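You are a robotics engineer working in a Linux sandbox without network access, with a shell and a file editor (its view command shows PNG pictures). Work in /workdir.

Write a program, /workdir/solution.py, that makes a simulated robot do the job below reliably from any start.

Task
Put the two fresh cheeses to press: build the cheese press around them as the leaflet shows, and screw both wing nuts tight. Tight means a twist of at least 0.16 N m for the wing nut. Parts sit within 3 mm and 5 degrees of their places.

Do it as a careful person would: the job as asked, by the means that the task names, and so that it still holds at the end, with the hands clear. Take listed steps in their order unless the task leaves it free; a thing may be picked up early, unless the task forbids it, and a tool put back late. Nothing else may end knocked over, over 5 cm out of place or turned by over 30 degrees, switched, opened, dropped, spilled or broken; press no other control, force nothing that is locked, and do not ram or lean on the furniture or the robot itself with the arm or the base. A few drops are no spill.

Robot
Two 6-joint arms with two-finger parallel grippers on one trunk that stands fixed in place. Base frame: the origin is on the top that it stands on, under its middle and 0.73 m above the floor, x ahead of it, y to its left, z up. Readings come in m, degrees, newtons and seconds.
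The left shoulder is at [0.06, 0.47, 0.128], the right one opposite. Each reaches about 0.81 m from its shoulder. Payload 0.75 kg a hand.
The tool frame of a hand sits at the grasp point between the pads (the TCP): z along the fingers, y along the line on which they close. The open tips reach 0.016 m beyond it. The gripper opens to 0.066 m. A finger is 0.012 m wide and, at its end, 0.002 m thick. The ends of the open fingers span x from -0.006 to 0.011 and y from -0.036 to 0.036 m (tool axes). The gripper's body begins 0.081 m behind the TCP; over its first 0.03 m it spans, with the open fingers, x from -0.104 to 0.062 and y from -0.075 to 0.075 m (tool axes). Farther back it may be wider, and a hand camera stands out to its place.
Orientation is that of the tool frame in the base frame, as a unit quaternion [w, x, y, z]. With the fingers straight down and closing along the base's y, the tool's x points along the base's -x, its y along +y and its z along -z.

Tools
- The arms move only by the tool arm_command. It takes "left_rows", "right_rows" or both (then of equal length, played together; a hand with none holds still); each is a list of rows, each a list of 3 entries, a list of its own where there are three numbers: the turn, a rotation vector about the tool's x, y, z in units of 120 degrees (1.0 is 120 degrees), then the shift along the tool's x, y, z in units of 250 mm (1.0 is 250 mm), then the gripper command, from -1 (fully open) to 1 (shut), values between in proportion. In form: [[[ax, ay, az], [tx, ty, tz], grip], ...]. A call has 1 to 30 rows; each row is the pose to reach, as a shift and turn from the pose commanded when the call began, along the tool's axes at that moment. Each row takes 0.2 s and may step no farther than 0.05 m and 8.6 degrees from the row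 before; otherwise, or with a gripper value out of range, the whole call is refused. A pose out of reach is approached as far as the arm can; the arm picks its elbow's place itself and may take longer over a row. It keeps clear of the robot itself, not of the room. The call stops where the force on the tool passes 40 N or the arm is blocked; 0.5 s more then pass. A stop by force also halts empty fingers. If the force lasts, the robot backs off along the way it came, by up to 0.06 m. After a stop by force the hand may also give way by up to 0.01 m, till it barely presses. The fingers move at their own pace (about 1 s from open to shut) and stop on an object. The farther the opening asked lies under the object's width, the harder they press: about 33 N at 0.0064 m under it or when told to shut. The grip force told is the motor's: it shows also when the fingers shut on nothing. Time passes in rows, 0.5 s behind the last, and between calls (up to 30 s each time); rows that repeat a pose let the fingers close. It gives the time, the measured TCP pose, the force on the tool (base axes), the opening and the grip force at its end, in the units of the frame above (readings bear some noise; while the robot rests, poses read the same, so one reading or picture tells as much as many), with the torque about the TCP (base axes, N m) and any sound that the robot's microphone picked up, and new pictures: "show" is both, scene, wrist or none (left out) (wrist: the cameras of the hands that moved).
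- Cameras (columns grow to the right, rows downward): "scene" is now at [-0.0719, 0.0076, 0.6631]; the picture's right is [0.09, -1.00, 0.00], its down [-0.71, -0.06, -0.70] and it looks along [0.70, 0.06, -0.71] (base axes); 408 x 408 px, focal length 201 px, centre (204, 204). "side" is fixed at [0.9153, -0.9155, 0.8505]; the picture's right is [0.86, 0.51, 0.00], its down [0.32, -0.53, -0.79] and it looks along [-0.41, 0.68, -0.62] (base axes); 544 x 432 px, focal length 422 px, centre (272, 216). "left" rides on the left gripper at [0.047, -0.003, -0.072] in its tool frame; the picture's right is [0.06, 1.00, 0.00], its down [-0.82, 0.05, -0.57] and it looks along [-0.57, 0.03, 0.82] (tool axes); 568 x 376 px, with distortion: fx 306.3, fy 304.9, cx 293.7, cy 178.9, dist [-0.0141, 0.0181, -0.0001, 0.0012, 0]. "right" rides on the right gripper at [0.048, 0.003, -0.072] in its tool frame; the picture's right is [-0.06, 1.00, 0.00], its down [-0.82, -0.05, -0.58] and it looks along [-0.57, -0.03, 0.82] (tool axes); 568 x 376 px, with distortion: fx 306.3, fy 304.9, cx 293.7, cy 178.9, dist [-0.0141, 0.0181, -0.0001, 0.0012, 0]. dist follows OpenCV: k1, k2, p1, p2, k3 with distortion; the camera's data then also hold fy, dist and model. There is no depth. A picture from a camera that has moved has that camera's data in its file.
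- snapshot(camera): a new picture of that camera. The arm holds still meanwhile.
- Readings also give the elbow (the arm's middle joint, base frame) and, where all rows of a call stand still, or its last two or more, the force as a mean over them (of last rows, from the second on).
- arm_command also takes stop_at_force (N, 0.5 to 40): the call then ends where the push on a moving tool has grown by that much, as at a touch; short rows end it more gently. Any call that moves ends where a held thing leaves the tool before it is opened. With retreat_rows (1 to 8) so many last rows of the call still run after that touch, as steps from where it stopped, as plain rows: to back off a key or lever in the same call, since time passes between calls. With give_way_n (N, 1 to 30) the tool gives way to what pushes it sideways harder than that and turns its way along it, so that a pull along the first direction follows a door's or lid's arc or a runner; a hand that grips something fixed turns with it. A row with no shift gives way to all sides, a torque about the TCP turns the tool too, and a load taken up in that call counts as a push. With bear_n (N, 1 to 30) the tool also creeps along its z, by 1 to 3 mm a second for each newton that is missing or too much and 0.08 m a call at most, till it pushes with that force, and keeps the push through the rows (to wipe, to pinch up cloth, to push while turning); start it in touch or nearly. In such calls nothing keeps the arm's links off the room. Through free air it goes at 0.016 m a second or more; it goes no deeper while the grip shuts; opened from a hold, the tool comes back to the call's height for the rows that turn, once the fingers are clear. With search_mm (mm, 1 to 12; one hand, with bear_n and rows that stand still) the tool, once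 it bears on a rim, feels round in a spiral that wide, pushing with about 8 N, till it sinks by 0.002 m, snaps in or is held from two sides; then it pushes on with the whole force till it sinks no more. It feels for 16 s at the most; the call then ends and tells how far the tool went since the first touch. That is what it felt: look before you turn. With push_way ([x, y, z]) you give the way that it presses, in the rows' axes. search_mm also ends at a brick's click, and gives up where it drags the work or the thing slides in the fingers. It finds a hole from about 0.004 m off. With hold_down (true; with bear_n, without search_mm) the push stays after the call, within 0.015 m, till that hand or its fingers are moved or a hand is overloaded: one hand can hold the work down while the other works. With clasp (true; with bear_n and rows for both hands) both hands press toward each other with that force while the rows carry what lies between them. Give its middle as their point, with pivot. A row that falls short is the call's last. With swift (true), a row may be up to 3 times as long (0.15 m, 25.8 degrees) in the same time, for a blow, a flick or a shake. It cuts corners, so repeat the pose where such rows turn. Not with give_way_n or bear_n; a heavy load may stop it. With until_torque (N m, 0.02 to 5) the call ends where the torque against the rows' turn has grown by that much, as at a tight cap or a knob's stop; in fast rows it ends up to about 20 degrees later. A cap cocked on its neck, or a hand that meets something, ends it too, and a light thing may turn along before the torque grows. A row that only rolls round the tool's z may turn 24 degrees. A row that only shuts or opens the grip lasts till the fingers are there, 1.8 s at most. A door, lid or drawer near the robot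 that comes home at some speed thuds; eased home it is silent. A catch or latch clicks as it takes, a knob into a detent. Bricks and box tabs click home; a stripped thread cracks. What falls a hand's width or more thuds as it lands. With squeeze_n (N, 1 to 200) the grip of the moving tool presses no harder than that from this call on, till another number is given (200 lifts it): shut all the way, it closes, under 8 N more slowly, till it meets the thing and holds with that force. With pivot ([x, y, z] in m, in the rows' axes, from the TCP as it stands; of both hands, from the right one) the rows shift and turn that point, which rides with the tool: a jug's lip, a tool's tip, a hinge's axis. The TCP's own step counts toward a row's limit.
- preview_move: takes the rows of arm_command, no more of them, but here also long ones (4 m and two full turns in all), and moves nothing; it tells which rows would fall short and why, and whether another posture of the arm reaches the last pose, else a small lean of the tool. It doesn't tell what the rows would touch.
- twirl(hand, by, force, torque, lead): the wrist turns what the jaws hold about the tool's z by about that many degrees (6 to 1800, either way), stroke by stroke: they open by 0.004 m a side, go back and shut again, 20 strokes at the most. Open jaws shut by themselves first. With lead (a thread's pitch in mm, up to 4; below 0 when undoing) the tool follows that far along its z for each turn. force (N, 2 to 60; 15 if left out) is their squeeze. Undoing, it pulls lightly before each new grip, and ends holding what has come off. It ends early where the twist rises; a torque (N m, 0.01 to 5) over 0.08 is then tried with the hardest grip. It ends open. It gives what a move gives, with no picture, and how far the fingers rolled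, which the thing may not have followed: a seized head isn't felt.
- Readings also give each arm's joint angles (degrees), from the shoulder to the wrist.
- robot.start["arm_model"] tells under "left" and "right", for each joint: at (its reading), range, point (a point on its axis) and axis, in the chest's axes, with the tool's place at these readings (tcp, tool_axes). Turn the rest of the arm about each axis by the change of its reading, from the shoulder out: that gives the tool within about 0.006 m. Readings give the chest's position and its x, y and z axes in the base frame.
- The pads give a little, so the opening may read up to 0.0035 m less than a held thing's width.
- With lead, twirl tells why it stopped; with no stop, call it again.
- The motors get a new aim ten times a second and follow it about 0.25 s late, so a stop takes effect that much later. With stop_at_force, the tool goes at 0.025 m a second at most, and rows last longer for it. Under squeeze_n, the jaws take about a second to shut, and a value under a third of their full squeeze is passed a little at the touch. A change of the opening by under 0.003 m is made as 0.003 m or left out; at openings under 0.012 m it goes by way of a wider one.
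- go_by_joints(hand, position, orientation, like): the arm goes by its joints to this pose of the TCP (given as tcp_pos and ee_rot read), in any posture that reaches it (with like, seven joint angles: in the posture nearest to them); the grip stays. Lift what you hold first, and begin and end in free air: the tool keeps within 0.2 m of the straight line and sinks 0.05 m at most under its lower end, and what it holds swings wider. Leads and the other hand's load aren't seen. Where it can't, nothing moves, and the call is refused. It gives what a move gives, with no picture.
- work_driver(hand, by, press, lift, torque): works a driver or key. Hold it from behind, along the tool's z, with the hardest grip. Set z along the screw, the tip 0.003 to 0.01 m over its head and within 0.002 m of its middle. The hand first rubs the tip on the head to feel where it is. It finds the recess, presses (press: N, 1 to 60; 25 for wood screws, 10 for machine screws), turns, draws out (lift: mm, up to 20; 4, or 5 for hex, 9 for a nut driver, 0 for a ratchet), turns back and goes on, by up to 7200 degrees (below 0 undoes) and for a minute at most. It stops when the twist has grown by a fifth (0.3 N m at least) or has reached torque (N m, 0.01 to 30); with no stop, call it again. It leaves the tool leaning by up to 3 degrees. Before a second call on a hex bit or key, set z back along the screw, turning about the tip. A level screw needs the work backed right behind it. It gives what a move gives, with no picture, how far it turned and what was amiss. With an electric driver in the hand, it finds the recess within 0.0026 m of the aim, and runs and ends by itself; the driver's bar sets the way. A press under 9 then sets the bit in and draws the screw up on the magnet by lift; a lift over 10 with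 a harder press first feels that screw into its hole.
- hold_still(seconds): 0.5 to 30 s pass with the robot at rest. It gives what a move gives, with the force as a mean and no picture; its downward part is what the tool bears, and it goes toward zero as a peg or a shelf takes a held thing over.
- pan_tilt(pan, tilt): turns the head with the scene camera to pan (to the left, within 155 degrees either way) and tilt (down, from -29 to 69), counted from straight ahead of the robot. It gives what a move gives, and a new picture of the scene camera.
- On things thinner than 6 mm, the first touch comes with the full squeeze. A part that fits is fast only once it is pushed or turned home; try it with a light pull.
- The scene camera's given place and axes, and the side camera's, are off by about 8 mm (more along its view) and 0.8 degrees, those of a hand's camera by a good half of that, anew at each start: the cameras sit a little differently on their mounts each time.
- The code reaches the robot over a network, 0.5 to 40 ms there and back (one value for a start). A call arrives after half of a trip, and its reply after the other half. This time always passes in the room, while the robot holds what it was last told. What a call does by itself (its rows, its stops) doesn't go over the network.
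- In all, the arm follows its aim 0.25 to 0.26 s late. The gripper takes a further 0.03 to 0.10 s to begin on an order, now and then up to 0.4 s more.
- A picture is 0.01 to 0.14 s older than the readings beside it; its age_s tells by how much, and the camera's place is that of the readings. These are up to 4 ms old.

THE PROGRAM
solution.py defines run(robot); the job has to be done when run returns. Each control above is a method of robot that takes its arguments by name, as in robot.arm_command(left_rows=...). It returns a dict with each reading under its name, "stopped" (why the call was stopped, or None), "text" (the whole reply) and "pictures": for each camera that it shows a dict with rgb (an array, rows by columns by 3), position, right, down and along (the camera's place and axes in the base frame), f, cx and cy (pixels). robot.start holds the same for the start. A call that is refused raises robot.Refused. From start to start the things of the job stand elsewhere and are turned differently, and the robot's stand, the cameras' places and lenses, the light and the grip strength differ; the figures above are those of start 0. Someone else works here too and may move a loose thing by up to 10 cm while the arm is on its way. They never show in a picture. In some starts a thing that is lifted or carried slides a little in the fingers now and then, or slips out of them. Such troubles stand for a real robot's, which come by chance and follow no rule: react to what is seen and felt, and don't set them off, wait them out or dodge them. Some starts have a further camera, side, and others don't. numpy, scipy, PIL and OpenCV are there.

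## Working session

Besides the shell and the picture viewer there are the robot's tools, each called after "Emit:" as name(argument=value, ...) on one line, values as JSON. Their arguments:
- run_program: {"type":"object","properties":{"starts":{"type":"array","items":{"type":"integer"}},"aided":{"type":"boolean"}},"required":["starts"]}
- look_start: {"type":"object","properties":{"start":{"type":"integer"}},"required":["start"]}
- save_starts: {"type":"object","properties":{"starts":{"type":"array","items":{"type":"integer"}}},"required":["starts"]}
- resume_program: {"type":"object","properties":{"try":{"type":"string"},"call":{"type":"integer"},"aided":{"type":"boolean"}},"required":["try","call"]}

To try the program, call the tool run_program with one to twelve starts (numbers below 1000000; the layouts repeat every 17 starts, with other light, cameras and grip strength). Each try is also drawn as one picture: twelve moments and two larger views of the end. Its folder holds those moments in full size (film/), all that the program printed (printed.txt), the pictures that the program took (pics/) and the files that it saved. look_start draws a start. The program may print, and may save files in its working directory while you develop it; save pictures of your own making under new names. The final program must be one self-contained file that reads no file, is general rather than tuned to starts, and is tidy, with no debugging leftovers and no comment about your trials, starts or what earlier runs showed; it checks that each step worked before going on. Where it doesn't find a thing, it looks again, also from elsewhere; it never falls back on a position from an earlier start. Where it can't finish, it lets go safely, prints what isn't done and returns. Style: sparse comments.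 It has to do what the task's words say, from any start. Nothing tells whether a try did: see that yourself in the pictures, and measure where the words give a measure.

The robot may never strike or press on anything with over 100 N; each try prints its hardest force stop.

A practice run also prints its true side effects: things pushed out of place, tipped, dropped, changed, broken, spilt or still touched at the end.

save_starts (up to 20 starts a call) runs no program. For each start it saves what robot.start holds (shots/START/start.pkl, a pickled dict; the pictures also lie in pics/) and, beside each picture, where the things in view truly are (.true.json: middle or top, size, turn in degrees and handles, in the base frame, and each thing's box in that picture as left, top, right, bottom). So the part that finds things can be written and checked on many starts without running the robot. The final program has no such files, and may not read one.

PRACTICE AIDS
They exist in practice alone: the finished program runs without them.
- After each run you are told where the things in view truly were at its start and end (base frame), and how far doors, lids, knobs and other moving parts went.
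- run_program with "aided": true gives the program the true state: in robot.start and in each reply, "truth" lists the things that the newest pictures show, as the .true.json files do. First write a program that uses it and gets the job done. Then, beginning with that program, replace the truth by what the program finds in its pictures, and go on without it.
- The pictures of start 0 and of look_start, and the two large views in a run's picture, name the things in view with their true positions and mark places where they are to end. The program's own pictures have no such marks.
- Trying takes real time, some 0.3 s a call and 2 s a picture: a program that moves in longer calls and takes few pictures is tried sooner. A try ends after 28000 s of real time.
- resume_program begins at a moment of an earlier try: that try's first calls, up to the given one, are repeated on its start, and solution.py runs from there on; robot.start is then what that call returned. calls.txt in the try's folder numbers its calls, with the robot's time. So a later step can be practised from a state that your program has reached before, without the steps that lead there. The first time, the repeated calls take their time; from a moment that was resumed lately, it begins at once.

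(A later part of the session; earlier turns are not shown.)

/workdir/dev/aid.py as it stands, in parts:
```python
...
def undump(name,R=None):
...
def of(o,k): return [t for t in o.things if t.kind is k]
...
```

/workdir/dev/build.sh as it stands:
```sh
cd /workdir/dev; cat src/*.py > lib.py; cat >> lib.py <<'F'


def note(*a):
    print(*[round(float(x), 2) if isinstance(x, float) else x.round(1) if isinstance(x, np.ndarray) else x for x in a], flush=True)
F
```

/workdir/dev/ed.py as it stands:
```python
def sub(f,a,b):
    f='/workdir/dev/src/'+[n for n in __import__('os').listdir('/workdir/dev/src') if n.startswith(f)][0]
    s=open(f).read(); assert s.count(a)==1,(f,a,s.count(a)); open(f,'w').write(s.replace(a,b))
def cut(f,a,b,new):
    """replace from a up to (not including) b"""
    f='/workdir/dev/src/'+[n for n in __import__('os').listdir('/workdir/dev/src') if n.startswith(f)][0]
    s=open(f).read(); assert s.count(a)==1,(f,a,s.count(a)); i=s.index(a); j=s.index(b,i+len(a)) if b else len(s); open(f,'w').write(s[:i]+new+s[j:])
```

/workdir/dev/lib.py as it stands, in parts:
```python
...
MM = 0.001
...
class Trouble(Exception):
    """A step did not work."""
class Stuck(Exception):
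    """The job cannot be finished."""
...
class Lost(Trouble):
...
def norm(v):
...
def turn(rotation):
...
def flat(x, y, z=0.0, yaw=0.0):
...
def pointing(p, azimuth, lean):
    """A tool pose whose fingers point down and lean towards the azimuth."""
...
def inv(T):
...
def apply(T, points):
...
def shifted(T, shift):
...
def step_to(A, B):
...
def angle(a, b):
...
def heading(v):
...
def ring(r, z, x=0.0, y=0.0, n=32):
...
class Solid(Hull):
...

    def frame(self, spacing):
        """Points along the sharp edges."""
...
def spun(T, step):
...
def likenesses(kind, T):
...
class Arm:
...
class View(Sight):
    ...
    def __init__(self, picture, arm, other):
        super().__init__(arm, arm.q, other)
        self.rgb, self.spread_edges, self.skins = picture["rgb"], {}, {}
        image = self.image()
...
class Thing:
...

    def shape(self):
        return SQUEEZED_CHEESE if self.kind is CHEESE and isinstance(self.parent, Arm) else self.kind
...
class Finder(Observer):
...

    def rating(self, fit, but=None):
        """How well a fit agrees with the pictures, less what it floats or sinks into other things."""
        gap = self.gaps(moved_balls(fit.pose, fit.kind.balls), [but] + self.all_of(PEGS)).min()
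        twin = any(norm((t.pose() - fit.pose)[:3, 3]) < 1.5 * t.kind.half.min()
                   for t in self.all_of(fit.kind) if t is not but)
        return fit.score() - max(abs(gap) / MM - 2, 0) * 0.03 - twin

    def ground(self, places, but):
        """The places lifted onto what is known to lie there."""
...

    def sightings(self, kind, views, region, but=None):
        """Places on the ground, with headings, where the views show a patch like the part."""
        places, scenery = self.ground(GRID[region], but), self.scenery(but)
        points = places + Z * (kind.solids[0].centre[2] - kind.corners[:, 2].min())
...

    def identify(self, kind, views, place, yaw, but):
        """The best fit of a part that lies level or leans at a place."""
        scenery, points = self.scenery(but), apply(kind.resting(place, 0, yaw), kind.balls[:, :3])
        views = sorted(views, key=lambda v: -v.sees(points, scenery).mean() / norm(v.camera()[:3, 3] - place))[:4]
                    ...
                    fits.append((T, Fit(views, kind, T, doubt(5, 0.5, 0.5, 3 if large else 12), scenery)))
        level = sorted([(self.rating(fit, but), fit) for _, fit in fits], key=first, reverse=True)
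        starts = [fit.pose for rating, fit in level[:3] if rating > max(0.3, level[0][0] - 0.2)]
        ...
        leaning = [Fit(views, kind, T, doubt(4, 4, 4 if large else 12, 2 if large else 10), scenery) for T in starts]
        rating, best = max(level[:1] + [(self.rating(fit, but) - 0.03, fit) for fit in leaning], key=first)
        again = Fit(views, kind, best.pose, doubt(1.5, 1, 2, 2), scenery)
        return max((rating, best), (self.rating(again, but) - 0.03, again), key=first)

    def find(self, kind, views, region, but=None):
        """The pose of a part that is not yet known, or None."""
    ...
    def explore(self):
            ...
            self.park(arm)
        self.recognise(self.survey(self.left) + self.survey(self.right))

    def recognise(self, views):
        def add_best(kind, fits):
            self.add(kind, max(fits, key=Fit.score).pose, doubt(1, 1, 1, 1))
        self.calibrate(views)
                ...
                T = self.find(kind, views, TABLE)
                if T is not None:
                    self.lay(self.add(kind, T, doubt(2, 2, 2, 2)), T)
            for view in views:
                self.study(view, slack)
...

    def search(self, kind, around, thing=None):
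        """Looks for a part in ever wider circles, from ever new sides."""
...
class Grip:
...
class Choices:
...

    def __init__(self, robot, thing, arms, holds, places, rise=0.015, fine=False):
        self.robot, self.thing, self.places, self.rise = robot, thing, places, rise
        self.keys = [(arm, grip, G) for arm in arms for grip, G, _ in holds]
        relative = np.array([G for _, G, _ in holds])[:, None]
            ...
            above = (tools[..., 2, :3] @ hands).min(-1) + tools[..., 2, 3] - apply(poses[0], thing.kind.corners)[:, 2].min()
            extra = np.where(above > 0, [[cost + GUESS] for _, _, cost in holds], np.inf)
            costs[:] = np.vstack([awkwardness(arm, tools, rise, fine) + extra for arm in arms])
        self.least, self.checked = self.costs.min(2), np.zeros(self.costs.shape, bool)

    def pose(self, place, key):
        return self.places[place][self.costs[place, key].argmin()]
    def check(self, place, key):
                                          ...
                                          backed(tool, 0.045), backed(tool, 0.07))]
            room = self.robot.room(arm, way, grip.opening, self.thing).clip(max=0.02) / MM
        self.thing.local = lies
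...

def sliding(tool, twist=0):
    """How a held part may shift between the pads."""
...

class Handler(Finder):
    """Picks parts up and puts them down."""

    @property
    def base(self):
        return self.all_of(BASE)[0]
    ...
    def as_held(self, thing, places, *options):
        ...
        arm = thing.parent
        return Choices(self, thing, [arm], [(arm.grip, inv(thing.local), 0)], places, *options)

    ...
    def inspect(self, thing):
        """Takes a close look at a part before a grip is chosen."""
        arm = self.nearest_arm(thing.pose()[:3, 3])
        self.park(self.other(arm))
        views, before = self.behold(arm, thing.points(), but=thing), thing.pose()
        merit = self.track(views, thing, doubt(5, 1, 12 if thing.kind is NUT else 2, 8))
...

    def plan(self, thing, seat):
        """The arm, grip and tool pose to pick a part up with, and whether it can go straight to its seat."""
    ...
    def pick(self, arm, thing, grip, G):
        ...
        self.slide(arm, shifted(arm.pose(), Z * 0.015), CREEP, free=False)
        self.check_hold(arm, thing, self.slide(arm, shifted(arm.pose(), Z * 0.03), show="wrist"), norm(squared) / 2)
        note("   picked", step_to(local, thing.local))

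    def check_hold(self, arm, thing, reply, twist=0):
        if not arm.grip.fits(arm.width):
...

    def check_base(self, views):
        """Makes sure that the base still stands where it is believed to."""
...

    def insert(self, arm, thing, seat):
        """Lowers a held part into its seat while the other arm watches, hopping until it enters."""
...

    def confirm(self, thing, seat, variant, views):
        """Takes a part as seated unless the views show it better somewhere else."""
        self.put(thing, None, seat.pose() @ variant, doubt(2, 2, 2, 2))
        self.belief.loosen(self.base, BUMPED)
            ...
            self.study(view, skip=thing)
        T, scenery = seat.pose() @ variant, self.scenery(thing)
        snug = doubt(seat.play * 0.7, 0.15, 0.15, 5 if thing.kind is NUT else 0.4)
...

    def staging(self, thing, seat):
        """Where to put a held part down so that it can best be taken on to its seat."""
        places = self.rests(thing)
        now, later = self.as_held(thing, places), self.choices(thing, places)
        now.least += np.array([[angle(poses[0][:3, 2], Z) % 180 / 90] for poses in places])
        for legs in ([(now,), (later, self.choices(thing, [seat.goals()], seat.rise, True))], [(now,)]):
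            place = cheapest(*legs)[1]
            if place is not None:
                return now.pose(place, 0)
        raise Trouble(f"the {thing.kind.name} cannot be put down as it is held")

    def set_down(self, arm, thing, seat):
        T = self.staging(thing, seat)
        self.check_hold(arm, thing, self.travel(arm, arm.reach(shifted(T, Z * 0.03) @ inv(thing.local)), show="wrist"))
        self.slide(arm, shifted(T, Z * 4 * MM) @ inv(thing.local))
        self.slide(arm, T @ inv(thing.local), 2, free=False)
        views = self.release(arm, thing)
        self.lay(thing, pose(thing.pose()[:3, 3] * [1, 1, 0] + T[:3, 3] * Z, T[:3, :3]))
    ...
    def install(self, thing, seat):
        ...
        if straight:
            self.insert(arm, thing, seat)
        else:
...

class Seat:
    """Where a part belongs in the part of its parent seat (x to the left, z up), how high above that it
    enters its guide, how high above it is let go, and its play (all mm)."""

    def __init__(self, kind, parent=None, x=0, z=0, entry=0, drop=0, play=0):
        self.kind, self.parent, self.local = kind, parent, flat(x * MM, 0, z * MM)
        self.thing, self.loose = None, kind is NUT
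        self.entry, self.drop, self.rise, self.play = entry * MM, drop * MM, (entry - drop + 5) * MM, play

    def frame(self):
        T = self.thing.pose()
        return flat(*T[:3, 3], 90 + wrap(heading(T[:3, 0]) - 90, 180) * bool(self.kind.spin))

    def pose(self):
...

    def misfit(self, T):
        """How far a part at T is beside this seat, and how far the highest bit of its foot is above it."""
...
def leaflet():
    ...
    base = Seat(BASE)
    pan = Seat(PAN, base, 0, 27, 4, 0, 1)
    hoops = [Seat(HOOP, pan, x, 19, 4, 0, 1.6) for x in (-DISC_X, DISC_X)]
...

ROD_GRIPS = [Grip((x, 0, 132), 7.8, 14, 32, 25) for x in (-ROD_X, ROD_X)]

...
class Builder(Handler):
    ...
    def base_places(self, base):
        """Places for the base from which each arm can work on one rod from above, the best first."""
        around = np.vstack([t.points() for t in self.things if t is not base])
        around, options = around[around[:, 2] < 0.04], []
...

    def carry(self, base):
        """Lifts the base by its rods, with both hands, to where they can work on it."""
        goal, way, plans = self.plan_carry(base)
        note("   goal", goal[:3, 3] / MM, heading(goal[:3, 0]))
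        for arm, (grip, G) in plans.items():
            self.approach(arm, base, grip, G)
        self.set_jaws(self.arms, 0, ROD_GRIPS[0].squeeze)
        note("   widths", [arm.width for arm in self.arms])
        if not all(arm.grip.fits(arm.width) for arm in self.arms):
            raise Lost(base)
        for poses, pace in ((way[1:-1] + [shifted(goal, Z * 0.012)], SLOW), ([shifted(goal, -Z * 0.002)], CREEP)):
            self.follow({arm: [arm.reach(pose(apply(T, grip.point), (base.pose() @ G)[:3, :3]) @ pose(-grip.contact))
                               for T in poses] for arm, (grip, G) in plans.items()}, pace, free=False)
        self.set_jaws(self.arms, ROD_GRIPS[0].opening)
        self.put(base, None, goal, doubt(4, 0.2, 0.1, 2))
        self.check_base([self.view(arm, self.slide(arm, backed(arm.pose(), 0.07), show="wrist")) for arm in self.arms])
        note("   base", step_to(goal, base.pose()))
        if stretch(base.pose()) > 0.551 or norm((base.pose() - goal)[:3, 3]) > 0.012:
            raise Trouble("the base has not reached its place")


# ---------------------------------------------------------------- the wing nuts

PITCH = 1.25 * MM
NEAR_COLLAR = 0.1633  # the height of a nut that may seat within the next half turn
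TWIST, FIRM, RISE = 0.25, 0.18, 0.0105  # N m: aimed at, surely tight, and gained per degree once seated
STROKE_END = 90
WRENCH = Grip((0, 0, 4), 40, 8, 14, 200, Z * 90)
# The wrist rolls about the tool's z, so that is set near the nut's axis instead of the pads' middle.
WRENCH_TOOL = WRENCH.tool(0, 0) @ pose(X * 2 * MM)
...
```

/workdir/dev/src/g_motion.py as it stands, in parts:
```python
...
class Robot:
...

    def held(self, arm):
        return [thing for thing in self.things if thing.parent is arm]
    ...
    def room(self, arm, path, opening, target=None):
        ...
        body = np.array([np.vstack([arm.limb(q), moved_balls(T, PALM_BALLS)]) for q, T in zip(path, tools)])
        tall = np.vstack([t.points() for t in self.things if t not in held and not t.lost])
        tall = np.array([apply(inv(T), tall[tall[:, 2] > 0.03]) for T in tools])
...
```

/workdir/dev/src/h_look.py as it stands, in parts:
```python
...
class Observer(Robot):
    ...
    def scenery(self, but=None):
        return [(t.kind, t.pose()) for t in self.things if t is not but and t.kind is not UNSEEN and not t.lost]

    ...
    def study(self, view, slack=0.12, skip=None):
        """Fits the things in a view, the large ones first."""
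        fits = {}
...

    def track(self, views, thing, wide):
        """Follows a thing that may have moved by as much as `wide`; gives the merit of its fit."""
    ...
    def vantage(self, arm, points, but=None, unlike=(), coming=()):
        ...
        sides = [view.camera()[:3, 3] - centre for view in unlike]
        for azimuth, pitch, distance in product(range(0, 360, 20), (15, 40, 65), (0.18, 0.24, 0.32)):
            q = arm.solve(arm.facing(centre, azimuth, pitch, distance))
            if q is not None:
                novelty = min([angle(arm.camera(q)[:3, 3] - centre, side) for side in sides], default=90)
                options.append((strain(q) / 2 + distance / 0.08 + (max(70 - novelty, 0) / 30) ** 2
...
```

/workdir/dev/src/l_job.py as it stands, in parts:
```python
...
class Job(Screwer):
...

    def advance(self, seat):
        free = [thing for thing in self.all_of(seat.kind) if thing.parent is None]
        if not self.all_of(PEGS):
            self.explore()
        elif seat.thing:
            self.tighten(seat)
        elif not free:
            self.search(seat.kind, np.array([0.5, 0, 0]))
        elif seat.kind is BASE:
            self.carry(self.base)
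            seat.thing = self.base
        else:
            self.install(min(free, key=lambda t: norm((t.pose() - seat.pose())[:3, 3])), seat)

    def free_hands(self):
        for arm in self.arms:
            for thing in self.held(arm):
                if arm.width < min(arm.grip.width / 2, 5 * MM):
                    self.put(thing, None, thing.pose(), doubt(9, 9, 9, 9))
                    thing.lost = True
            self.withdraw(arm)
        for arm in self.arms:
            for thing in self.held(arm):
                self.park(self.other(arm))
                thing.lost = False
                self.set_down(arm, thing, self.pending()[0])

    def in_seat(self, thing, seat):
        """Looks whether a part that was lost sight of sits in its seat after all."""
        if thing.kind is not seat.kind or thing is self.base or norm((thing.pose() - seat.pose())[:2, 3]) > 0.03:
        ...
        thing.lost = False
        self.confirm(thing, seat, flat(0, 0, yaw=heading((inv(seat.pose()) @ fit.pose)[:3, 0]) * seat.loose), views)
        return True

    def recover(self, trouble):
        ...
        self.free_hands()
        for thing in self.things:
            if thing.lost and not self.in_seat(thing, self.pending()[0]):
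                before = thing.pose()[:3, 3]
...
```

```bash
cd /workdir/dev; cat > e42.py <<'E'
from ed import *
# ---- belief
sub('f_','''    def shape(self):''','''    def placed(self):
        return not self.lost and (not isinstance(self.parent, Thing) or self.parent.placed())

    def shape(self):''')
sub('g_','''    def held(self, arm):''','''    def placed(self):
        return [thing for thing in self.things if thing.placed()]

    def held(self, arm):''')
sub('g_','''        for thing in self.things:
            if thing not in skip and not thing.lost:''','''        for thing in self.placed():
            if thing not in skip:''')
sub('g_','for t in self.things if t not in held and not t.lost]','for t in self.placed() if t not in held]')
sub('h_look','for t in self.things if t is not but and t.kind is not UNSEEN and not t.lost]','for t in self.placed() if t is not but and t.kind is not UNSEEN]')
cut('h_look','''        """Fits the things in a view, the large ones first."""''','    def track(','''        """Fits the things in a view, the large ones first, and notes those that are plainly missing."""
        for thing in sorted(self.placed(), key=lambda t: -t.kind.radius):
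            if thing is not skip and thing.kind not in (LEAFLET, PEGS, UNSEEN):
                if view.sees(thing.points()).mean() > 0.12:
                    fit = self.belief.observe(view, thing, self.scenery(thing), LEAST, slack)
                    if fit.share > 0.6 and fit.score() < 0.18 and norm((thing.pose() - view.camera())[:3, 3]) < 0.3:
                        view.missing.append(thing)

''')
sub('e_','self.rgb, self.spread_edges, self.skins = picture["rgb"], {}, {}','self.rgb, self.spread_edges, self.skins, self.missing = picture["rgb"], {}, {}, []')
sub('h_look','''        for azimuth, pitch, distance in product(range(0, 360, 20), (15, 40, 65), (0.18, 0.24, 0.32)):
            q = arm.solve(arm.facing(centre, azimuth, pitch, distance))
            if q is not None:
''','''        floor = max([0.06 + max(t.kind.half[2], 0.04) for t in self.things if t.lost], default=0)
        for azimuth, pitch, distance in product(range(0, 360, 20), (15, 40, 65), (0.18, 0.24, 0.32, 0.42)):
            tool = arm.facing(centre, azimuth, pitch, distance)
            q = arm.solve(tool)
            if q is not None and tool[2, 3] > floor:
''')
# ---- finding
sub('h_seek','def rating(self, fit, but=None):','def rating(self, fit):')
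sub('h_seek','[but] + self.all_of(PEGS)).min()','self.all_of(PEGS)).min()')
sub('h_seek','for t in self.all_of(fit.kind) if t is not but)','for t in self.placed() if t.kind is fit.kind)')
sub('h_seek','def ground(self, places, but):','def ground(self, places, but=None):')
sub('h_seek','def sightings(self, kind, views, region, but=None):','def sightings(self, kind, views, region):')
sub('h_seek','self.ground(GRID[region], but), self.scenery(but)','self.ground(GRID[region]), self.scenery()')
sub('h_seek','def identify(self, kind, views, place, yaw, but):','def identify(self, kind, views, place, yaw):')
sub('h_seek','scenery, points = self.scenery(but), apply','scenery, points = self.scenery(), apply')
sub('h_seek','(self.rating(fit, but), fit)','(self.rating(fit), fit)')
sub('h_seek','(self.rating(fit, but) - 0.03, fit)','(self.rating(fit) - 0.03, fit)')
sub('h_seek','(self.rating(again, but) - 0.03, again)','(self.rating(again) - 0.03, again)')
cut('h_seek','    def find(self','            note(','''    def pegs_within(self, region):
        feet = [apply(pegs.pose(), peg.centre * [1, 1, 0] + Z * TRAY.half[2])
                for pegs, peg in product(self.all_of(PEGS), PEGS.solids)]
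        return [(foot, 0) for foot in feet if region[tuple(((foot - GRID[0, 0])[:2] / CELL).astype(int))]]

    def find(self, kind, views, region):
        """The pose of a part whose place is not known, or None. A shiny one may mirror its tray."""
        found = [(0.5, None)]
        for place, yaw in self.sightings(kind, views, region) + self.pegs_within(region) * (kind in (COLLAR, NUT)):
            rating, fit = self.identify(kind, views, place, yaw)
''')
sub('h_seek','''        self.recognise(self.survey(self.left) + self.survey(self.right))
''','''        self.recognise(self.survey(self.left) + self.survey(self.right))
        for thing in self.things:
            if thing.lost:
                self.search(thing)
''')
sub('h_seek','''                if T is not None:
                    self.lay(self.add(kind, T, doubt(2, 2, 2, 2)), T)
''','''                thing = self.add(kind, flat(0.5, 0.3 if kind in (HOOP, CHEESE, FOLLOWER) else -0.3), doubt(9, 9, 9, 9))
                thing.lost = T is None
                if not thing.lost:
                    self.lay(thing, T)
''')
cut('h_seek','    def search(self','# -----','''    def look_round(self, centre, radius, earlier):
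        views = []
        for arm in sorted(self.arms, key=lambda arm: norm(arm.shoulder - centre))[:1 + (radius > 0.15)]:
            self.park(self.other(arm))
            if radius > 1:
                views += self.survey(arm)
            for _ in range(2 * (radius < 1)):
                circle = centre * [1, 1, 0] + ring(min(radius * 0.6, 0.2) / MM, 20, n=12)
                views += self.behold(arm, circle, unlike=earlier + views)
        for view in views:
            self.study(view)
        return views

    def close_look(self, thing, earlier=()):
        arm = self.nearest_arm(thing.pose()[:3, 3])
        self.park(self.other(arm))
        return self.behold(arm, thing.points(), but=thing, unlike=earlier)

    def verify(self, thing, views):
        """Looks closely and from a new side at what may be a lost part; adds that view to the others."""
        close = self.close_look(thing, views)
        for view in close:
            self.study(view)
        views += close
        T = thing.pose()
        place = T[:3, 3] * [1, 1, 0] + Z * max(thing.points()[:, 2].min(), 0)
        poses = [T, self.identify(thing.kind, views, place, heading(T[:3, 0]))[1].pose]
        fit = max([Fit(views, thing.kind, S, doubt(1.5, 1, 2, 2), self.scenery()) for S in poses], key=self.rating)
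        self.lay(thing, fit.pose)
        score = Fit(close or views, thing.kind, fit.pose, doubt(1, 1, 1, 1), self.scenery()).score()
        note("   verify", score, self.rating(fit), fit.pose[:3, 3] / MM)
        return score > 0.6 and self.rating(fit) > 0.5

    def search(self, thing):
        """Looks for a lost part in ever wider circles, from ever new sides."""
        before, views = thing.pose(), []
        for radius in (0.14, 0.2, 0.35, 2):
            views += self.look_round(before[:3, 3], radius, views)
            region = np.linalg.norm(GRID[..., :2] - before[:2, 3], axis=2) < radius
            for _ in range(3 * bool(views)):
                T = self.find(thing.kind, views, region)
                if T is None:
                    break
                self.lay(thing, T)
                unmoved = norm((T - before)[:3, 3]) < 4 * MM
                if self.verify(thing, views) or unmoved and not thing.faint:
                    thing.lost, thing.faint = False, unmoved
                    self.track(views[-2:], thing, doubt(2, 1, 2, 2))
                    return
                region &= np.linalg.norm(GRID[..., :2] - T[:2, 3], axis=2) > thing.kind.half[:2].min()
        thing.local = before


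''')
# ---- choices
cut('i_grip','    def __init__(self, robot, thing, arms, holds, places','        self.keys','''    def __init__(self, robot, thing, arms, holds, places, rise=0.015, fine=False, leeway=0):
        self.robot, self.thing, self.places, self.rise, self.leeway = robot, thing, places, rise, leeway
''')
sub('i_grip','''            extra = np.where(above > 0, [[cost + GUESS] for _, _, cost in holds], np.inf)
''','''            extra = (np.where(above + leeway > 0, [[cost + GUESS] for _, _, cost in holds], np.inf)
                     + np.abs((tools[..., :3, :3] * robot.whim).sum((2, 3))))
''')
sub('i_grip','room = self.robot.room(arm, way, grip.opening, self.thing).clip(max=0.02) / MM','room = (self.robot.room(arm, way, grip.opening, self.thing) + self.leeway).clip(max=0.02) / MM')
sub('i_grip','''    def pose(self, place, key):''','''    def surcharge(self, costs):
        """Adds a cost to each place."""
        self.costs += np.reshape(costs, (-1, 1, 1))
        self.least = self.costs.min(2)

    def pose(self, place, key):''')
# ---- handling
cut('i_handle','def sliding(','class Handler','''def sliding(thing, twist=0):
    """How a held part may shift between the pads."""
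    tool = thing.parent.pose()
    J = block_diag(tool[:3, :3], tool[:3, :3])
    lever = thing.pose()[:3, 3] - apply(tool, thing.parent.grip.contact)
    J[:3, 3:] = np.radians(np.cross(tool[:3, :3].T, lever)).T / MM
    return J @ np.diag(np.square([3, 0.4, 4, 1.5 + twist, 8 + twist / 2, 2 + twist / 2])) @ J.T


''')
sub('i_handle','''    @property
    def base''','''    whim = np.zeros((3, 3))  # a random bias against some directions of the tool, so that new tries differ

    @property
    def base''')
sub('i_handle','[(arm.grip, inv(thing.local), 0)], places, *options)','[(arm.grip, inv(thing.local), 0)], places, *options, leeway=2 * MM)')
cut('i_handle','''        arm = self.nearest_arm(thing.pose()[:3, 3])
        self.park(self.other(arm))
        views, before''','    def plan(','''        views, before = self.close_look(thing), thing.pose()
        merit = self.track(views, thing, doubt(5, 1, 12 if thing.kind is NUT else 2, 8))
        note("   inspect %.2f" % merit, len(views), step_to(before, thing.pose()))
        for view in views:
            for missed in [thing] * int(merit < LEAST) + view.missing:
                if not missed.faint and not missed.parent:
                    raise Lost(missed)

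''')
cut('i_handle','    def check_hold(','    def check_base','''    def check_hold(self, thing, views, twist=0):
        """Makes sure that a part is still in the hand, and sees how it lies there."""
        if not thing.parent.grip.fits(thing.parent.width):
            raise Lost(thing)
        self.belief.loosen(thing, doubt(0.5, 0.5, 1, 1))
        merit = self.track(views, thing, sliding(thing, twist))
        if merit < 0.25:
            merit = self.track(views, thing, 5 * sliding(thing, twist))
        note("   hold %.2f" % merit, len(views))

    def bring(self, thing, tool):
        """Takes a held part through free air; gives the view from there."""
        arm = thing.parent
        views = [self.view(arm, self.travel(arm, arm.reach(tool), show="wrist"))]
        self.check_hold(thing, views)
        return views

''')
sub('i_handle','''        self.check_hold(arm, thing, self.slide(arm, shifted(arm.pose(), Z * 0.03), show="wrist"), norm(squared) / 2)
''','''        view = self.view(arm, self.slide(arm, shifted(arm.pose(), Z * 0.03), show="wrist"))
        self.check_hold(thing, [view], norm(squared) / 2)
''')
cut('i_handle','    def insert(self','    def confirm(','''    def watch(self, thing, seat, earlier):
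        """Has the other arm look at a held part and its seat from a new side."""
        arm, home = thing.parent, seat.tool(thing, seat.drop)
        points = np.vstack([thing.points(), apply(home @ thing.local, thing.kind.balls[:, :3])])
        coming = [arm.reach(home), arm.reach(backed(home, 0.07))]
        return self.behold(self.other(arm), points, unlike=earlier, coming=coming)

    def check_fit(self, thing, seat, views):
        """How far a held part is seen to be beside and above its seat."""
        self.check_base(views)
        self.check_hold(thing, views)
        note("      look", step_to(seat.target(0), thing.pose()))
        return seat.misfit(thing.pose())

    def enter(self, thing, seat, ledge, sides):
        """Gets a held part past a ledge, hopping on it until it sinks in."""
        arm, inside = thing.parent, max(ledge - seat.sure, min(ledge / 2, 1.6 * MM))
        for attempt in range(12):
            self.slide(arm, seat.tool(thing, ledge + 6.5 * MM), free=ledge == seat.entry)
            if attempt % 3 == 0 and (attempt or ledge == seat.entry):
                sides += self.watch(thing, seat, sides)
            self.check_fit(thing, seat, self.views())
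            if attempt > 3:
                seat.offset = turn(Z * 137.5 * attempt) @ X * 1.2 * MM
            self.settle(arm, seat.tool(thing, ledge + 3.5 * MM), seat.play / 2, 2)
            note("   hover", step_to(seat.target(ledge), thing.pose()), arm.q.round())
            for push in (2 * MM, 4 * MM):
                self.slide(arm, seat.tool(thing, inside - push), 2, free=False)
                if seat.misfit(thing.pose())[1] < inside - 0.5 * MM:
                    break
            else:
                self.belief.loosen(arm, np.diag(9 * ARM_DRIFT ** 2))
            note("   probe", push, step_to(seat.target(ledge), thing.pose()))
            self.belief.loosen(thing, doubt(1, 1, 2, 1))
            self.belief.loosen(self.base, BUMPED)
            aside, height = self.check_fit(thing, seat, self.views())
            note("   aside %.1f above %.1f" % (aside / MM, (height - inside) / MM))
            if height < inside and aside < (seat.play + 1.2) * MM + norm(seat.offset):
                seat.offset = (thing.pose() - seat.pose())[:3, 3] * [0.5, 0.5, 0]
                return inside
        raise Trouble(f"the {thing.kind.name} does not go in")

    def insert(self, thing, seat):
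        """Lowers a held part into its seat while the other arm watches."""
        arm, goals = thing.parent, self.as_held(thing, [seat.goals()], seat.rise, True)
        if cheapest([goals])[2] is None:
            raise Trouble(f"the {thing.kind.name} cannot be put in as it is held")
        seat.stance, seat.offset = goals.pose(0, 0)[:3, :3] @ np.eye(3), np.zeros(3)
        seat.stance = seat.pose()[:3, :3].T @ seat.stance
        sides = self.bring(thing, seat.tool(thing, seat.entry + 0.02))
        self.check_base(sides)
        for ledge in seat.ledges:
            height = self.enter(thing, seat, ledge, sides)
        if height - seat.drop > 3 * MM:
            self.slide(arm, seat.tool(thing, seat.drop), CREEP, free=False)
            note("   down ", step_to(seat.target(0), thing.pose()))
        self.confirm(thing, seat, self.release(arm, thing) + [self.view(self.other(arm))])

''')
sub('i_handle','''        seat.stance, seat.offset = goals.pose(0, 0)[:3, :3] @ np.eye(3), np.zeros(3)
        seat.stance = seat.pose()[:3, :3].T @ seat.stance
''','''        seat.stance, seat.offset = (inv(seat.pose()) @ goals.pose(0, 0))[:3, :3], np.zeros(3)
''')
sub('i_handle','def confirm(self, thing, seat, variant, views):','def confirm(self, thing, seat, views):')
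sub('i_handle','self.put(thing, None, seat.pose() @ variant, doubt(2, 2, 2, 2))','self.put(thing, None, seat.target(0), doubt(2, 2, 2, 2))')
sub('i_handle','T, scenery = seat.pose() @ variant, self.scenery(thing)','T, scenery = seat.target(0), self.scenery(thing)')
sub('i_handle','now.least += np.array([[angle(poses[0][:3, 2], Z) % 180 / 90] for poses in places])','now.surcharge([angle(poses[0][:3, 2], Z) % 180 / 90 for poses in places])')
sub('i_handle','''        self.check_hold(arm, thing, self.travel(arm, arm.reach(shifted(T, Z * 0.03) @ inv(thing.local)), show="wrist"))
''','''        self.bring(thing, shifted(T, Z * 0.03) @ inv(thing.local))
''')
sub('i_handle','self.insert(arm, thing, seat)','self.insert(thing, seat)')
# ---- press
cut('j_','class Seat:','    def frame(','''class Seat:
    """Where a part belongs in the part of its parent seat (x to the left, z up), the heights above that
    of the ledges on which it may catch, how high above it is let go, and its play (all mm)."""

    def __init__(self, kind, parent=None, x=0, z=0, ledges=(0,), drop=0, play=0):
        self.kind, self.parent, self.local = kind, parent, flat(x * MM, 0, z * MM)
        self.thing, self.loose = None, kind is NUT
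        self.ledges, self.drop, self.play = np.array(ledges) * MM, drop * MM, play
        self.entry, self.rise = self.ledges[0], self.ledges[0] - self.drop + 5 * MM
        self.sure = (5.5 if kind is SPRING else 3) * MM  # how far past a ledge it has to be seen
        self.stance, self.offset = np.eye(3), np.zeros(3)

''')
sub('j_','''    def misfit(self''','''    def target(self, height):
        return self.pose() @ pose(Z * height, self.stance)

    def tool(self, thing, height):
        """The tool pose that holds a part at a height above this seat."""
        return shifted(self.target(height), self.offset) @ inv(thing.local)

    def misfit(self''')
cut('j_','    pan = Seat(PAN','ROD_GRIPS =','''    pan = Seat(PAN, base, 0, 27, [4], 0, 1)
    hoops = [Seat(HOOP, pan, x, 19, [4], 0, 1.6) for x in (-DISC_X, DISC_X)]
    return [base, pan, *hoops,
            *[Seat(CHEESE, hoop, 0, -5, [44], 31, 1.4) for hoop in hoops],
            *[Seat(FOLLOWER, hoop, 0, 28, [14], 0, 1.2) for hoop in hoops],
            Seat(BAR, base, 0, 101, [68.5, 33.5], 0, 0.7),
            *[Seat(kind, base, x, z, [entry], 0, play) for kind, z, entry, play in (
                (SPRING, 125, 50.5, 1.6), (COLLAR, 145, 20.5, 0.8), (NUT, 169, 2.5, 0.8)) for x in (ROD_X, -ROD_X)]]


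''')
cut('j_','    def carry(self, base):','        note("   base", step_to','''    def carry(self, base):
        """Lifts the base by its rods, with both hands, to where they can work on it."""
        def move(poses, pace):
            self.follow({arm: [arm.reach(pose(apply(T, grip.point), turns[arm]) @ pose(-grip.contact)) for T in poses]
                         for arm, (grip, _) in plans.items()}, pace, free=False)

        self.inspect(base)
        goal, way, plans = self.plan_carry(base)
        note("   goal", goal[:3, 3] / MM, heading(goal[:3, 0]))
        for arm, (grip, G) in plans.items():
            self.approach(arm, base, grip, G)
        turns = {arm: (base.pose() @ G)[:3, :3] for arm, (_, G) in plans.items()}
        self.set_jaws(self.arms, 0, ROD_GRIPS[0].squeeze)
        note("   widths", [arm.width for arm in self.arms])
        if not all(arm.grip.fits(arm.width) for arm in self.arms):
            raise Lost(base)
        try:
            move(way[1:-1] + [shifted(goal, Z * 0.012)], SLOW)
            reached = goal
        except Trouble:
            a, b = [apply(arm.pose(), arm.grip.contact) for arm in sorted(self.arms, key=lambda a: a.grip.point[0])]
            reached = flat(*(a + b)[:2] / 2, 0, heading(b - a))
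        self.put(base, None, reached, doubt(4, 0.2, 0.1, 2))
        move([shifted(reached, -Z * 0.002)], CREEP)
        self.set_jaws(self.arms, ROD_GRIPS[0].opening)
        if reached is not goal:
            raise Lost(base)
        self.check_base([self.view(arm, self.slide(arm, backed(arm.pose(), 0.07), show="wrist")) for arm in self.arms])
''')
sub('j_','for t in self.things if t is not base])','for t in self.placed() if base not in t.chain()])')
# ---- job
cut('l_','    def advance(self','    def in_seat(','''    def advance(self, seat):
        if not self.all_of(PEGS):
            return self.explore()
        if seat.thing:
            return self.tighten(seat)
        thing = min([t for t in self.all_of(seat.kind) if t.parent is None],
                    key=lambda t: (t.lost, seat.parent and norm((t.pose() - seat.pose())[:3, 3])))
        if thing.lost:
            raise Lost(thing)
        if thing is self.base:
            self.carry(thing)
            seat.thing = thing
        else:
            self.install(thing, seat)

    def free_hands(self):
        for arm in self.arms:
            for thing in self.held(arm):
                self.set_jaws([arm], 0, arm.grip.squeeze)
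                thing.lost = not arm.grip.fits(arm.width)
                if thing.lost:
                    self.put(thing, None, thing.pose(), doubt(9, 9, 9, 9))
            self.withdraw(arm)
        for arm in self.arms:
            for thing in self.held(arm):
                self.park(self.other(arm))
                self.set_down(arm, thing, self.pending()[0])

''')
sub('l_','''        self.confirm(thing, seat, flat(0, 0, yaw=heading((inv(seat.pose()) @ fit.pose)[:3, 0]) * seat.loose), views)
''','''        seat.stance = turn(Z * heading((inv(seat.pose()) @ fit.pose)[:3, 0]) * seat.loose)
        self.confirm(thing, seat, views)
''')
E
python e42.py; sed -n '/def in_seat/,$p' src/l_job.py
```

```text
    def in_seat(self, thing, seat):
        """Looks whether a part that was lost sight of sits in its seat after all."""
        if thing.kind is not seat.kind or thing is self.base or norm((thing.pose() - seat.pose())[:2, 3]) > 0.03:
            return False
        points, views = apply(seat.pose(), thing.kind.balls[:, :3]), []
        for arm in self.arms:
            views += self.behold(arm, points, but=thing, unlike=views)
        self.check_base(views)
        fit = max([Fit(views, thing.kind, T, doubt(1.5, 1.5, 1, 8 if seat.loose else 1), self.scenery(thing))
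                   for T in spun(seat.pose(), 15)[:12 if seat.loose else 1]], key=lambda fit: fit.merit)
        note("   in seat?", fit.merit, fit.contrast)
        seat.thing = None
        if fit.merit < 0.5 or fit.contrast < 0.2:
            return False
        thing.lost = False
        self.confirm(thing, seat, flat(0, 0, yaw=heading((inv(seat.pose()) @ fit.pose)[:3, 0]) * seat.loose), views)
        return True

    def recover(self, trouble):
        """Frees both hands, and finds again what was lost."""
        note("   RECOVER", trouble)
        if isinstance(trouble, Lost):
            trouble.thing.lost = True
        self.free_hands()
        for thing in self.things:
            if thing.lost and not self.in_seat(thing, self.pending()[0]):
                before = thing.pose()[:3, 3]
                self.search(thing.kind, before, thing)
                thing.lost, thing.faint = False, norm(thing.pose()[:3, 3] - before) < 4 * MM
                if thing is self.base and not any(seat.thing for seat in self.seats if seat.kind is BAR):
                    self.seats[0].thing = None

    def build(self):
        trouble, tries = None, dict.fromkeys(self.seats, 0)
        while self.pending():
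            tries[self.pending()[0]] += 1
            if max(tries.values()) > 12:
                raise Stuck(trouble)
            try:
                if trouble:
                    self.recover(trouble)
                self.advance(self.pending()[0])
                trouble = None
            except Trouble as mishap:
                trouble = mishap

    def clear_away(self):
        with suppress(Trouble, Stuck):
            self.free_hands()
        for arm in self.arms:
            with suppress(Trouble):
                self.park(arm)

    def work(self):
        for arm in self.arms:
            self.jump(arm, arm.q - [0, 8, 0, 0, 0, 0])
        try:
            self.build()
        except Stuck as reason:
            print(f"Stopped: {reason}. Not done:", ", ".join(
                f"{'tighten' if seat.thing else 'place'} a {seat.kind.name}" for seat in self.pending()))
        self.clear_away()
        if not self.pending():
            print("The press is built and both wing nuts are tight.")


def run(robot):
    Job(robot).work()Traceback (most recent call last):
  File "/workdir/dev/e42.py", line 71, in <module>
    cut('h_seek','    def search(self','# -----','''    def look_round(self, centre, radius, earlier):
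    ~~~^^^^^^^^^^^^^^^^^^^^^^^^^^^^^^^^^^^^^^^^^^^^^^^^^^^^^^^^^^^^^^^^^^^^^^^^^^^^^^^^^^^^^^^^^^^^^^^
            views = []
            ^^^^^^^^^^
    ...<50 lines>...
    
    
    ''')
    ^^^^
  File "/workdir/dev/ed.py", line 7, in cut
    s=open(f).read(); assert s.count(a)==1,(f,a,s.count(a)); i=s.index(a); j=s.index(b,i+len(a)) if b else len(s); open(f,'w').write(s[:i]+new+s[j:])
                                                                             ~~~~~~~^^^^^^^^^^^^
ValueError: substring not found
```

```bash
cd /workdir/dev; rm -rf src; cp -r src_old4 src; python e41.py; python - <<'E'
s=open('e42.py').read()
s=s.replace("cut('h_seek','    def search(self','# -----',","cut('h_seek','    def search(self',None,")
s=s.replace("        thing.local = before\n","        self.put(thing, None, before, doubt(9, 9, 9, 9))\n")
s=s.replace('''        if thing.lost:
            raise Lost(thing)
        if thing is self.base:''','''        if thing.lost:
            self.search(thing)
        if thing.lost:
            raise Stuck(f"a {thing.kind.name} is nowhere to be seen")
        if thing is self.base:''')
s+='''
cut('l_','                before = thing.pose()','                if thing is self.base and not',"""                self.search(thing)
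""")
cut('l_','    def build(self):','    def clear_away',"""    def build(self):
        trouble, tries, draws = None, dict.fromkeys(self.seats, 0), np.random.default_rng(0)
        while self.pending():
            seat = self.pending()[0]
            tries[seat] += 2 if trouble else 1
            if tries[seat] > 24:
                raise Stuck(trouble or f"a {seat.kind.name} cannot be brought to its seat")
            self.whim = draws.normal(size=(3, 3)) * 0.3 * np.clip(tries[seat] - 3, 0, 5)
            try:
                if trouble:
                    self.recover(trouble)
                self.advance(self.pending()[0])
                trouble = None
            except Trouble as mishap:
                trouble = mishap

""")
'''
open('e42.py','w').write(s)
E
python e42.py && bash build.sh && python -m pyflakes lib.py; grep -n "study(" src/*.py; cat t47.py | head -3; grep -n "def loadcal" -A16 *.py | head -30
```

```text
src/h_look.py:65:    def study(self, view, slack=0.12, skip=None):
src/h_look.py:77:            self.study(view, skip=thing)
src/h_seek.py:125:                self.study(view, slack)
src/h_seek.py:151:                self.study(view, slack)
src/h_seek.py:165:            self.study(view)
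src/h_seek.py:177:            self.study(view)
src/i_handle.py:218:            self.study(view, skip=thing)
from aid import *
from off import loadcal
import sys,lib
off.py:15:def loadcal(n,cls=Observer):
off.py-16-    o,views,TT=load(n,cls); D=pickle.load(open(f'/workdir/dev/cal/{n}.pkl','rb'))
off.py-17-    for a,e in zip(o.arms,D['errors']): a.errors=e
off.py-18-    for k,T in D['things']: o.add(KK[k],T,doubt(.5,.5,.5,.5))
off.py-19-    return o,views,TT
off.py-20-def ortho(views,T,w,h,res=.001,scen=()):
off.py-21-    g=np.mgrid[-w/2:w/2:res,-h/2:h/2:res]; P=apply(T,np.c_[g.reshape(2,-1).T,np.zeros(g[0].size)]); acc=[]
off.py-22-    for v in views:
off.py-23-        ok=v.sees(P,scen); c=sample(v.image,v.pixels(P).reshape(g[0].shape+(2,))).reshape(-1,3); c[~ok]=np.nan; acc.append(c)
off.py-24-    return np.nan_to_num(np.nanmedian(acc,0)).reshape(g[0].shape+(3,)).astype(np.uint8)
python3.13: No module named pyflakes
```

```bash
cd /workdir/dev; cat > e43.py <<'E'
from ed import *
sub('i_grip','np.where(above + leeway > 0,','np.where((above > 0) | (leeway > 0),')
cut('i_handle','    def staging(self','    def set_down(','''    def staging(self, thing, seat):
        """Where to put a held part down so that it can best be taken on to its seat; failing that, anyhow."""
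        places = self.rests(thing)
        now, later = self.as_held(thing, places), self.choices(thing, places)
        now.surcharge([angle(poses[0][:3, 2], Z) % 180 / 90 for poses in places])
        lowest = max(apply(thing.local, thing.kind.corners)[:, 2].max(), PAD[2]) + 3 * MM
        grounds = [poses[0][:3, 3] * [1, 1, 0] + Z * apply(poses[0], thing.kind.corners)[:, 2].min() for poses in places]
        anyhow = self.as_held(thing, [[pointing(ground + Z * lowest, azimuth, 0) @ thing.local
                                       for azimuth in range(0, 360, 30)] for ground in grounds])
        onward = later, self.choices(thing, [seat.goals()], seat.rise, True)
        for choices, legs in ((now, [onward]), (now, []), (anyhow, [])):
            place = cheapest([choices], *legs)[1]
            if place is not None:
                return choices.pose(place, 0)
        raise Trouble(f"the {thing.kind.name} cannot be put down as it is held")

''')
E
python e43.py; bash build.sh; cat > t77.py <<'E'
from replay import *
import lib
lib.note=lambda *a:None
o=undump(glob.glob('/workdir/runs/040*128/state_0_2[0-9]*')[0]); b=o.base
print([(t.kind.name,(t.pose()[:3,3]/MM).round().tolist(),round(heading(t.pose()[:3,0]))) for t in o.things if t.kind in(TRAY,BASE,LEAFLET,PAN,BAR)])
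o.seats=leaflet(); pan=of(o,PAN)[0]; bar=of(o,BAR)[0]
def cost(T,th,seat,arm):
    lies=b.local; b.local=T
    c=cheapest([Choices(o,th,[arm],holds_on(th.kind),[likenesses(th.kind,T@seat.local)],seat.rise,True)],limit=15)[0]; b.local=lies; return round(min(c,99),1)
print('orig',cost(b.pose(),pan,o.seats[1],o.right))
around=np.vstack([t.points() for t in o.things if t is not b]); around=around[around[:,2]<.04]
for yaw in (70,80,90,100,110):
  for x in (.41,.42,.43,.45):
    row=[]
    for y in np.arange(-.04,.061,.02):
        T=flat(x,y,0,yaw); gap=(np.abs(apply(inv(T),around)[:,:2])-BASE.half[:2]).max(1).min()
        row.append(f'{gap/MM:4.0f}/{stretch(T)/MM:.0f}/{cost(T,pan,o.seats[1],o.right) if gap>-0.0 else "-":<4}')
    print(yaw,x,*row)
E
export OMP_NUM_THREADS=1 OPENBLAS_NUM_THREADS=1; python t77.py; ls /workdir/runs/040_start128/film | head -3
```

```text
[('tray', [527.0, 354.0, 5.0], 90), ('tray', [536.0, -255.0, 5.0], 93), ('press base', [469.0, 76.0, 1.0], 79), ('leaflet', [244.0, -80.0, 1.0], 3), ('whey pan', [437.0, -350.0, 19.0], 90), ('bar', [532.0, -175.0, 19.0], 3)]
orig 99
70 0.41  -28/565/-     -12/551/-     -14/537/-     -21/523/-     -16/520/-     -14/536/-   
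70 0.42  -26/572/-     -13/558/-      -4/544/-     -11/530/-      -7/527/-     -11/542/-   
70 0.43  -29/579/-     -12/565/-      -2/551/-      -2/538/-      -0/533/-      -4/548/-   
70 0.45  -34/593/-     -24/580/-     -16/566/-      -9/553/-       4/546/99     14/561/99  
80 0.41  -29/550/-     -12/536/-      -3/521/-      -4/512/-      -7/527/-      -4/543/-   
80 0.42  -27/557/-     -17/543/-      -5/528/-      -0/519/-       2/534/99      5/549/99  
80 0.43  -30/564/-     -22/550/-     -14/536/-      -8/525/-      10/540/99      9/556/99  
80 0.45  -40/578/-     -37/564/-     -26/550/-      -6/539/-      13/553/99     28/568/99  
90 0.41  -26/538/-     -18/523/-     -12/508/-      -2/523/-      11/538/99     11/553/99  
90 0.42  -35/544/-     -22/529/-     -20/515/-      -2/529/-      18/544/99     21/559/99  
90 0.43  -38/551/-     -32/536/-     -22/522/-      -2/536/-      18/551/99     31/566/99  
90 0.45  -52/564/-     -42/550/-     -22/536/-      -2/550/-      18/564/99     38/579/99  
100 0.41  -32/527/-     -28/512/-     -14/521/-       4/536/99      5/550/99      8/565/99  
100 0.42  -35/534/-     -35/519/-     -16/528/-       4/543/99     15/557/99     18/572/99  
100 0.43  -44/540/-     -38/525/-     -18/536/-       2/550/99     22/564/99     28/579/99  
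100 0.45  -60/553/-     -41/539/-     -21/550/-      -2/564/-      18/578/99     36/592/99  
110 0.41  -38/520/-     -29/523/-     -13/537/-     -14/551/-      -7/565/-      -8/580/-   
110 0.42  -46/527/-     -33/530/-     -14/544/-      -4/558/-      -3/572/-       1/587/99  
110 0.43  -54/533/-     -36/538/-     -17/551/-       2/565/99      4/579/99     11/594/99  
110 0.45  -54/546/-     -42/553/-     -24/566/-      -5/580/-      14/593/99     29/607/99  
00_0s.png
01_29s.png
02_61s.png
```

View /workdir/runs/040_start128/film.png

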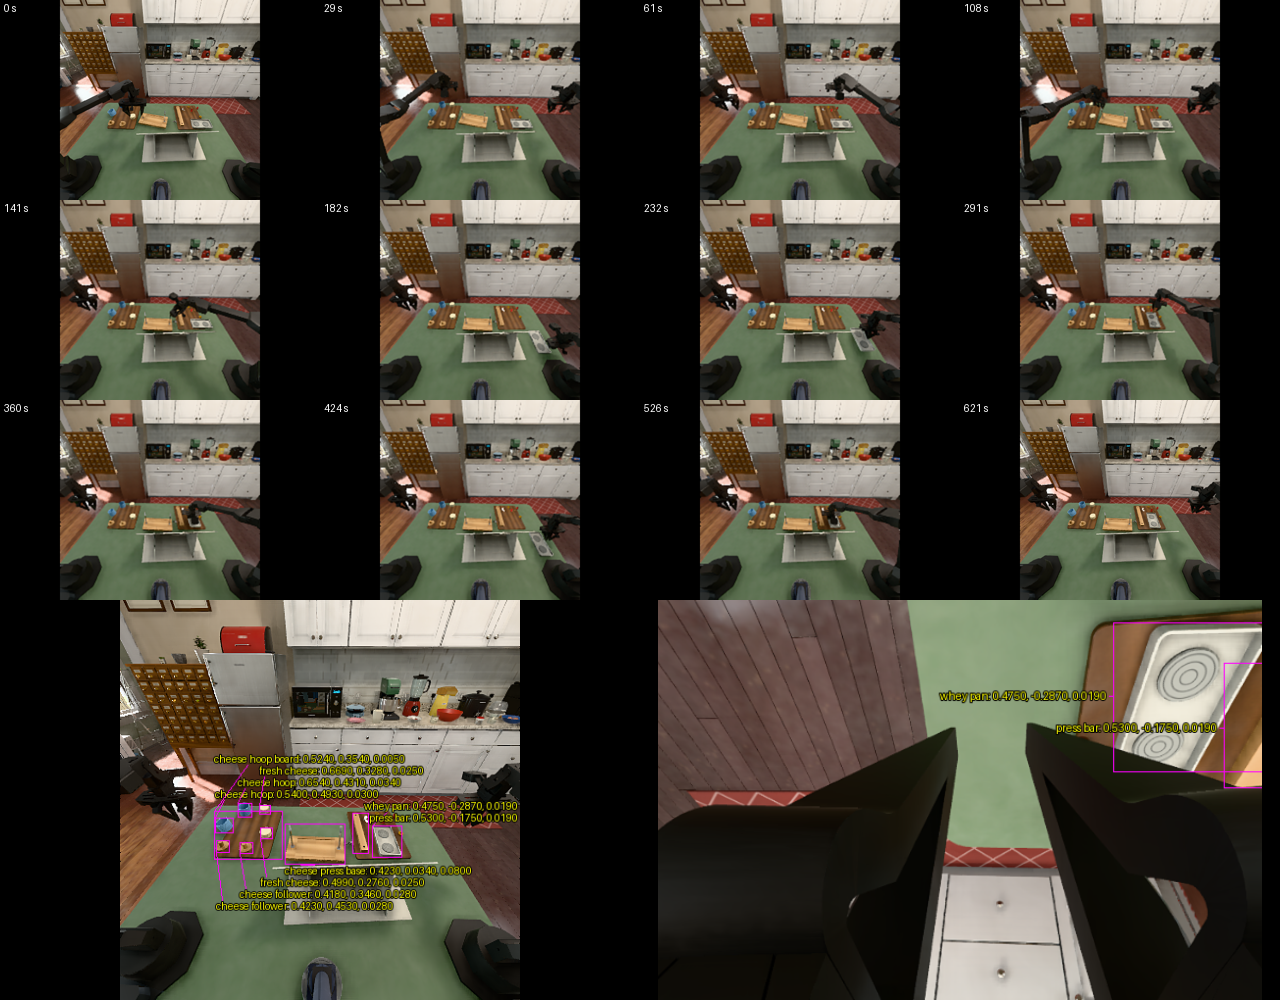

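```bash
cd /workdir/dev; cat > t78.py <<'E'
from t47 import *
lib.note=lambda *a:None
for n in range(102,119):
    o=setup(n); b=of(o,BASE)[0]; L=of(o,LEAFLET)[0]; P=o.base_places(b); b.local=P[0]; o.seats[0].thing=b
    out=[f'{n} leaf {(L.pose()[:2,3]/MM).round()} {heading(L.pose()[:3,0]):.0f} base {(P[0][:2,3]/MM).round()} {heading(P[0][:3,0]):.0f} h {o.hindrance(b,P[0]):.1f}']
    for s in o.seats[-2:]:
        T=shifted(s.pose(),-Z*.007); arm=o.nearest_arm(T[:3,3]); al=o.things; o.things=[L]
        q=[arm.reach(backed(S@WRENCH_TOOL,k)) for S in spun(T,180) for k in(0,) if arm.solve(S@WRENCH_TOOL) is not None][:1]
        out.append(f'{arm.side[0]} {o.gaps(arm.limb(q[0])).min()/MM:.0f} {q[0].round()[:3]}'); o.things=al
    print(*out,flush=True)
E
export OMP_NUM_THREADS=1 OPENBLAS_NUM_THREADS=1; python t78.py
```

```text
102 leaf [180.  88.] 1 base [380.  80.] 80 h 4.3 l 30 [-41.  17.  77.] r 30 [56. 44. 32.]
103 leaf [189. 146.] -5 base [370.  50.] 90 h 2.4 l 8 [-46.  18.  76.] r 30 [55. 34. 50.]
104 leaf [ 169. -100.] 2 base [360. -20.] 90 h 1.5 l 30 [-53.  28.  61.] r 30 [50. 20. 73.]
105 leaf [201.  48.] 3 base [390.  20.] 90 h 2.2 l 30 [-45.  25.  66.] r 30 [48. 31. 55.]
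106 leaf [183.   2.] 7 base [390. -20.] 90 h 1.7 l 30 [-50.  32.  53.] r 30 [47. 24. 67.]
107 leaf [188.  27.] -8 base [380. -30.] 85 h 1.0 l 30 [-51.  33.  51.] r 30 [47. 20. 73.]
108 leaf [203. -22.] 1 base [390.  40.] 90 h 2.6 l 30 [-46.  22.  70.] r 30 [50. 36. 47.]
109 leaf [208. 105.] -9 base [400.  20.] 90 h 2.4 l 9 [-45.  26.  63.] r 30 [49. 34. 51.]
110 leaf [207. -81.] -3 base [400.  20.] 90 h 4.4 l 30 [-46.  27.  63.] r 18 [48. 33. 52.]
111 leaf [243. -79.] 3 base [420.  40.] 90 h 14.4 l 30 [-44.  26.  64.] r -21 [47. 45. 31.]
112 leaf [ 193. -141.] 4 base [380. -60.] 90 h 11.5 l 30 [-53.  39.  40.] r 7 [43. 17. 78.]
113 leaf [179. -71.] 0 base [370. -40.] 90 h 0.9 l 30 [-53.  33.  53.] r 30 [46. 19. 75.]
114 leaf [160. -51.] -1 base [350.  -0.] 85 h 0.9 l 30 [-50.  23.  68.] r 30 [53. 20. 73.]
115 leaf [212.  44.] 3 base [400. -30.] 95 h 1.7 l 30 [-50.  34.  50.] r 30 [45. 26. 63.]
116 leaf [192. 106.] -3 base [380.  60.] 85 h 2.9 l 30 [-43.  18.  75.] r 30 [53. 38. 42.]
117 leaf [199. -52.] -1 base [380. -40.] 90 h 1.0 l 30 [-52.  35.  49.] r 30 [45. 19. 73.]
118 leaf [198. -60.] -11 base [420.  20.] 90 h 2.7 l 30 [-44.  31.  55.] r 30 [47. 37. 44.]
```

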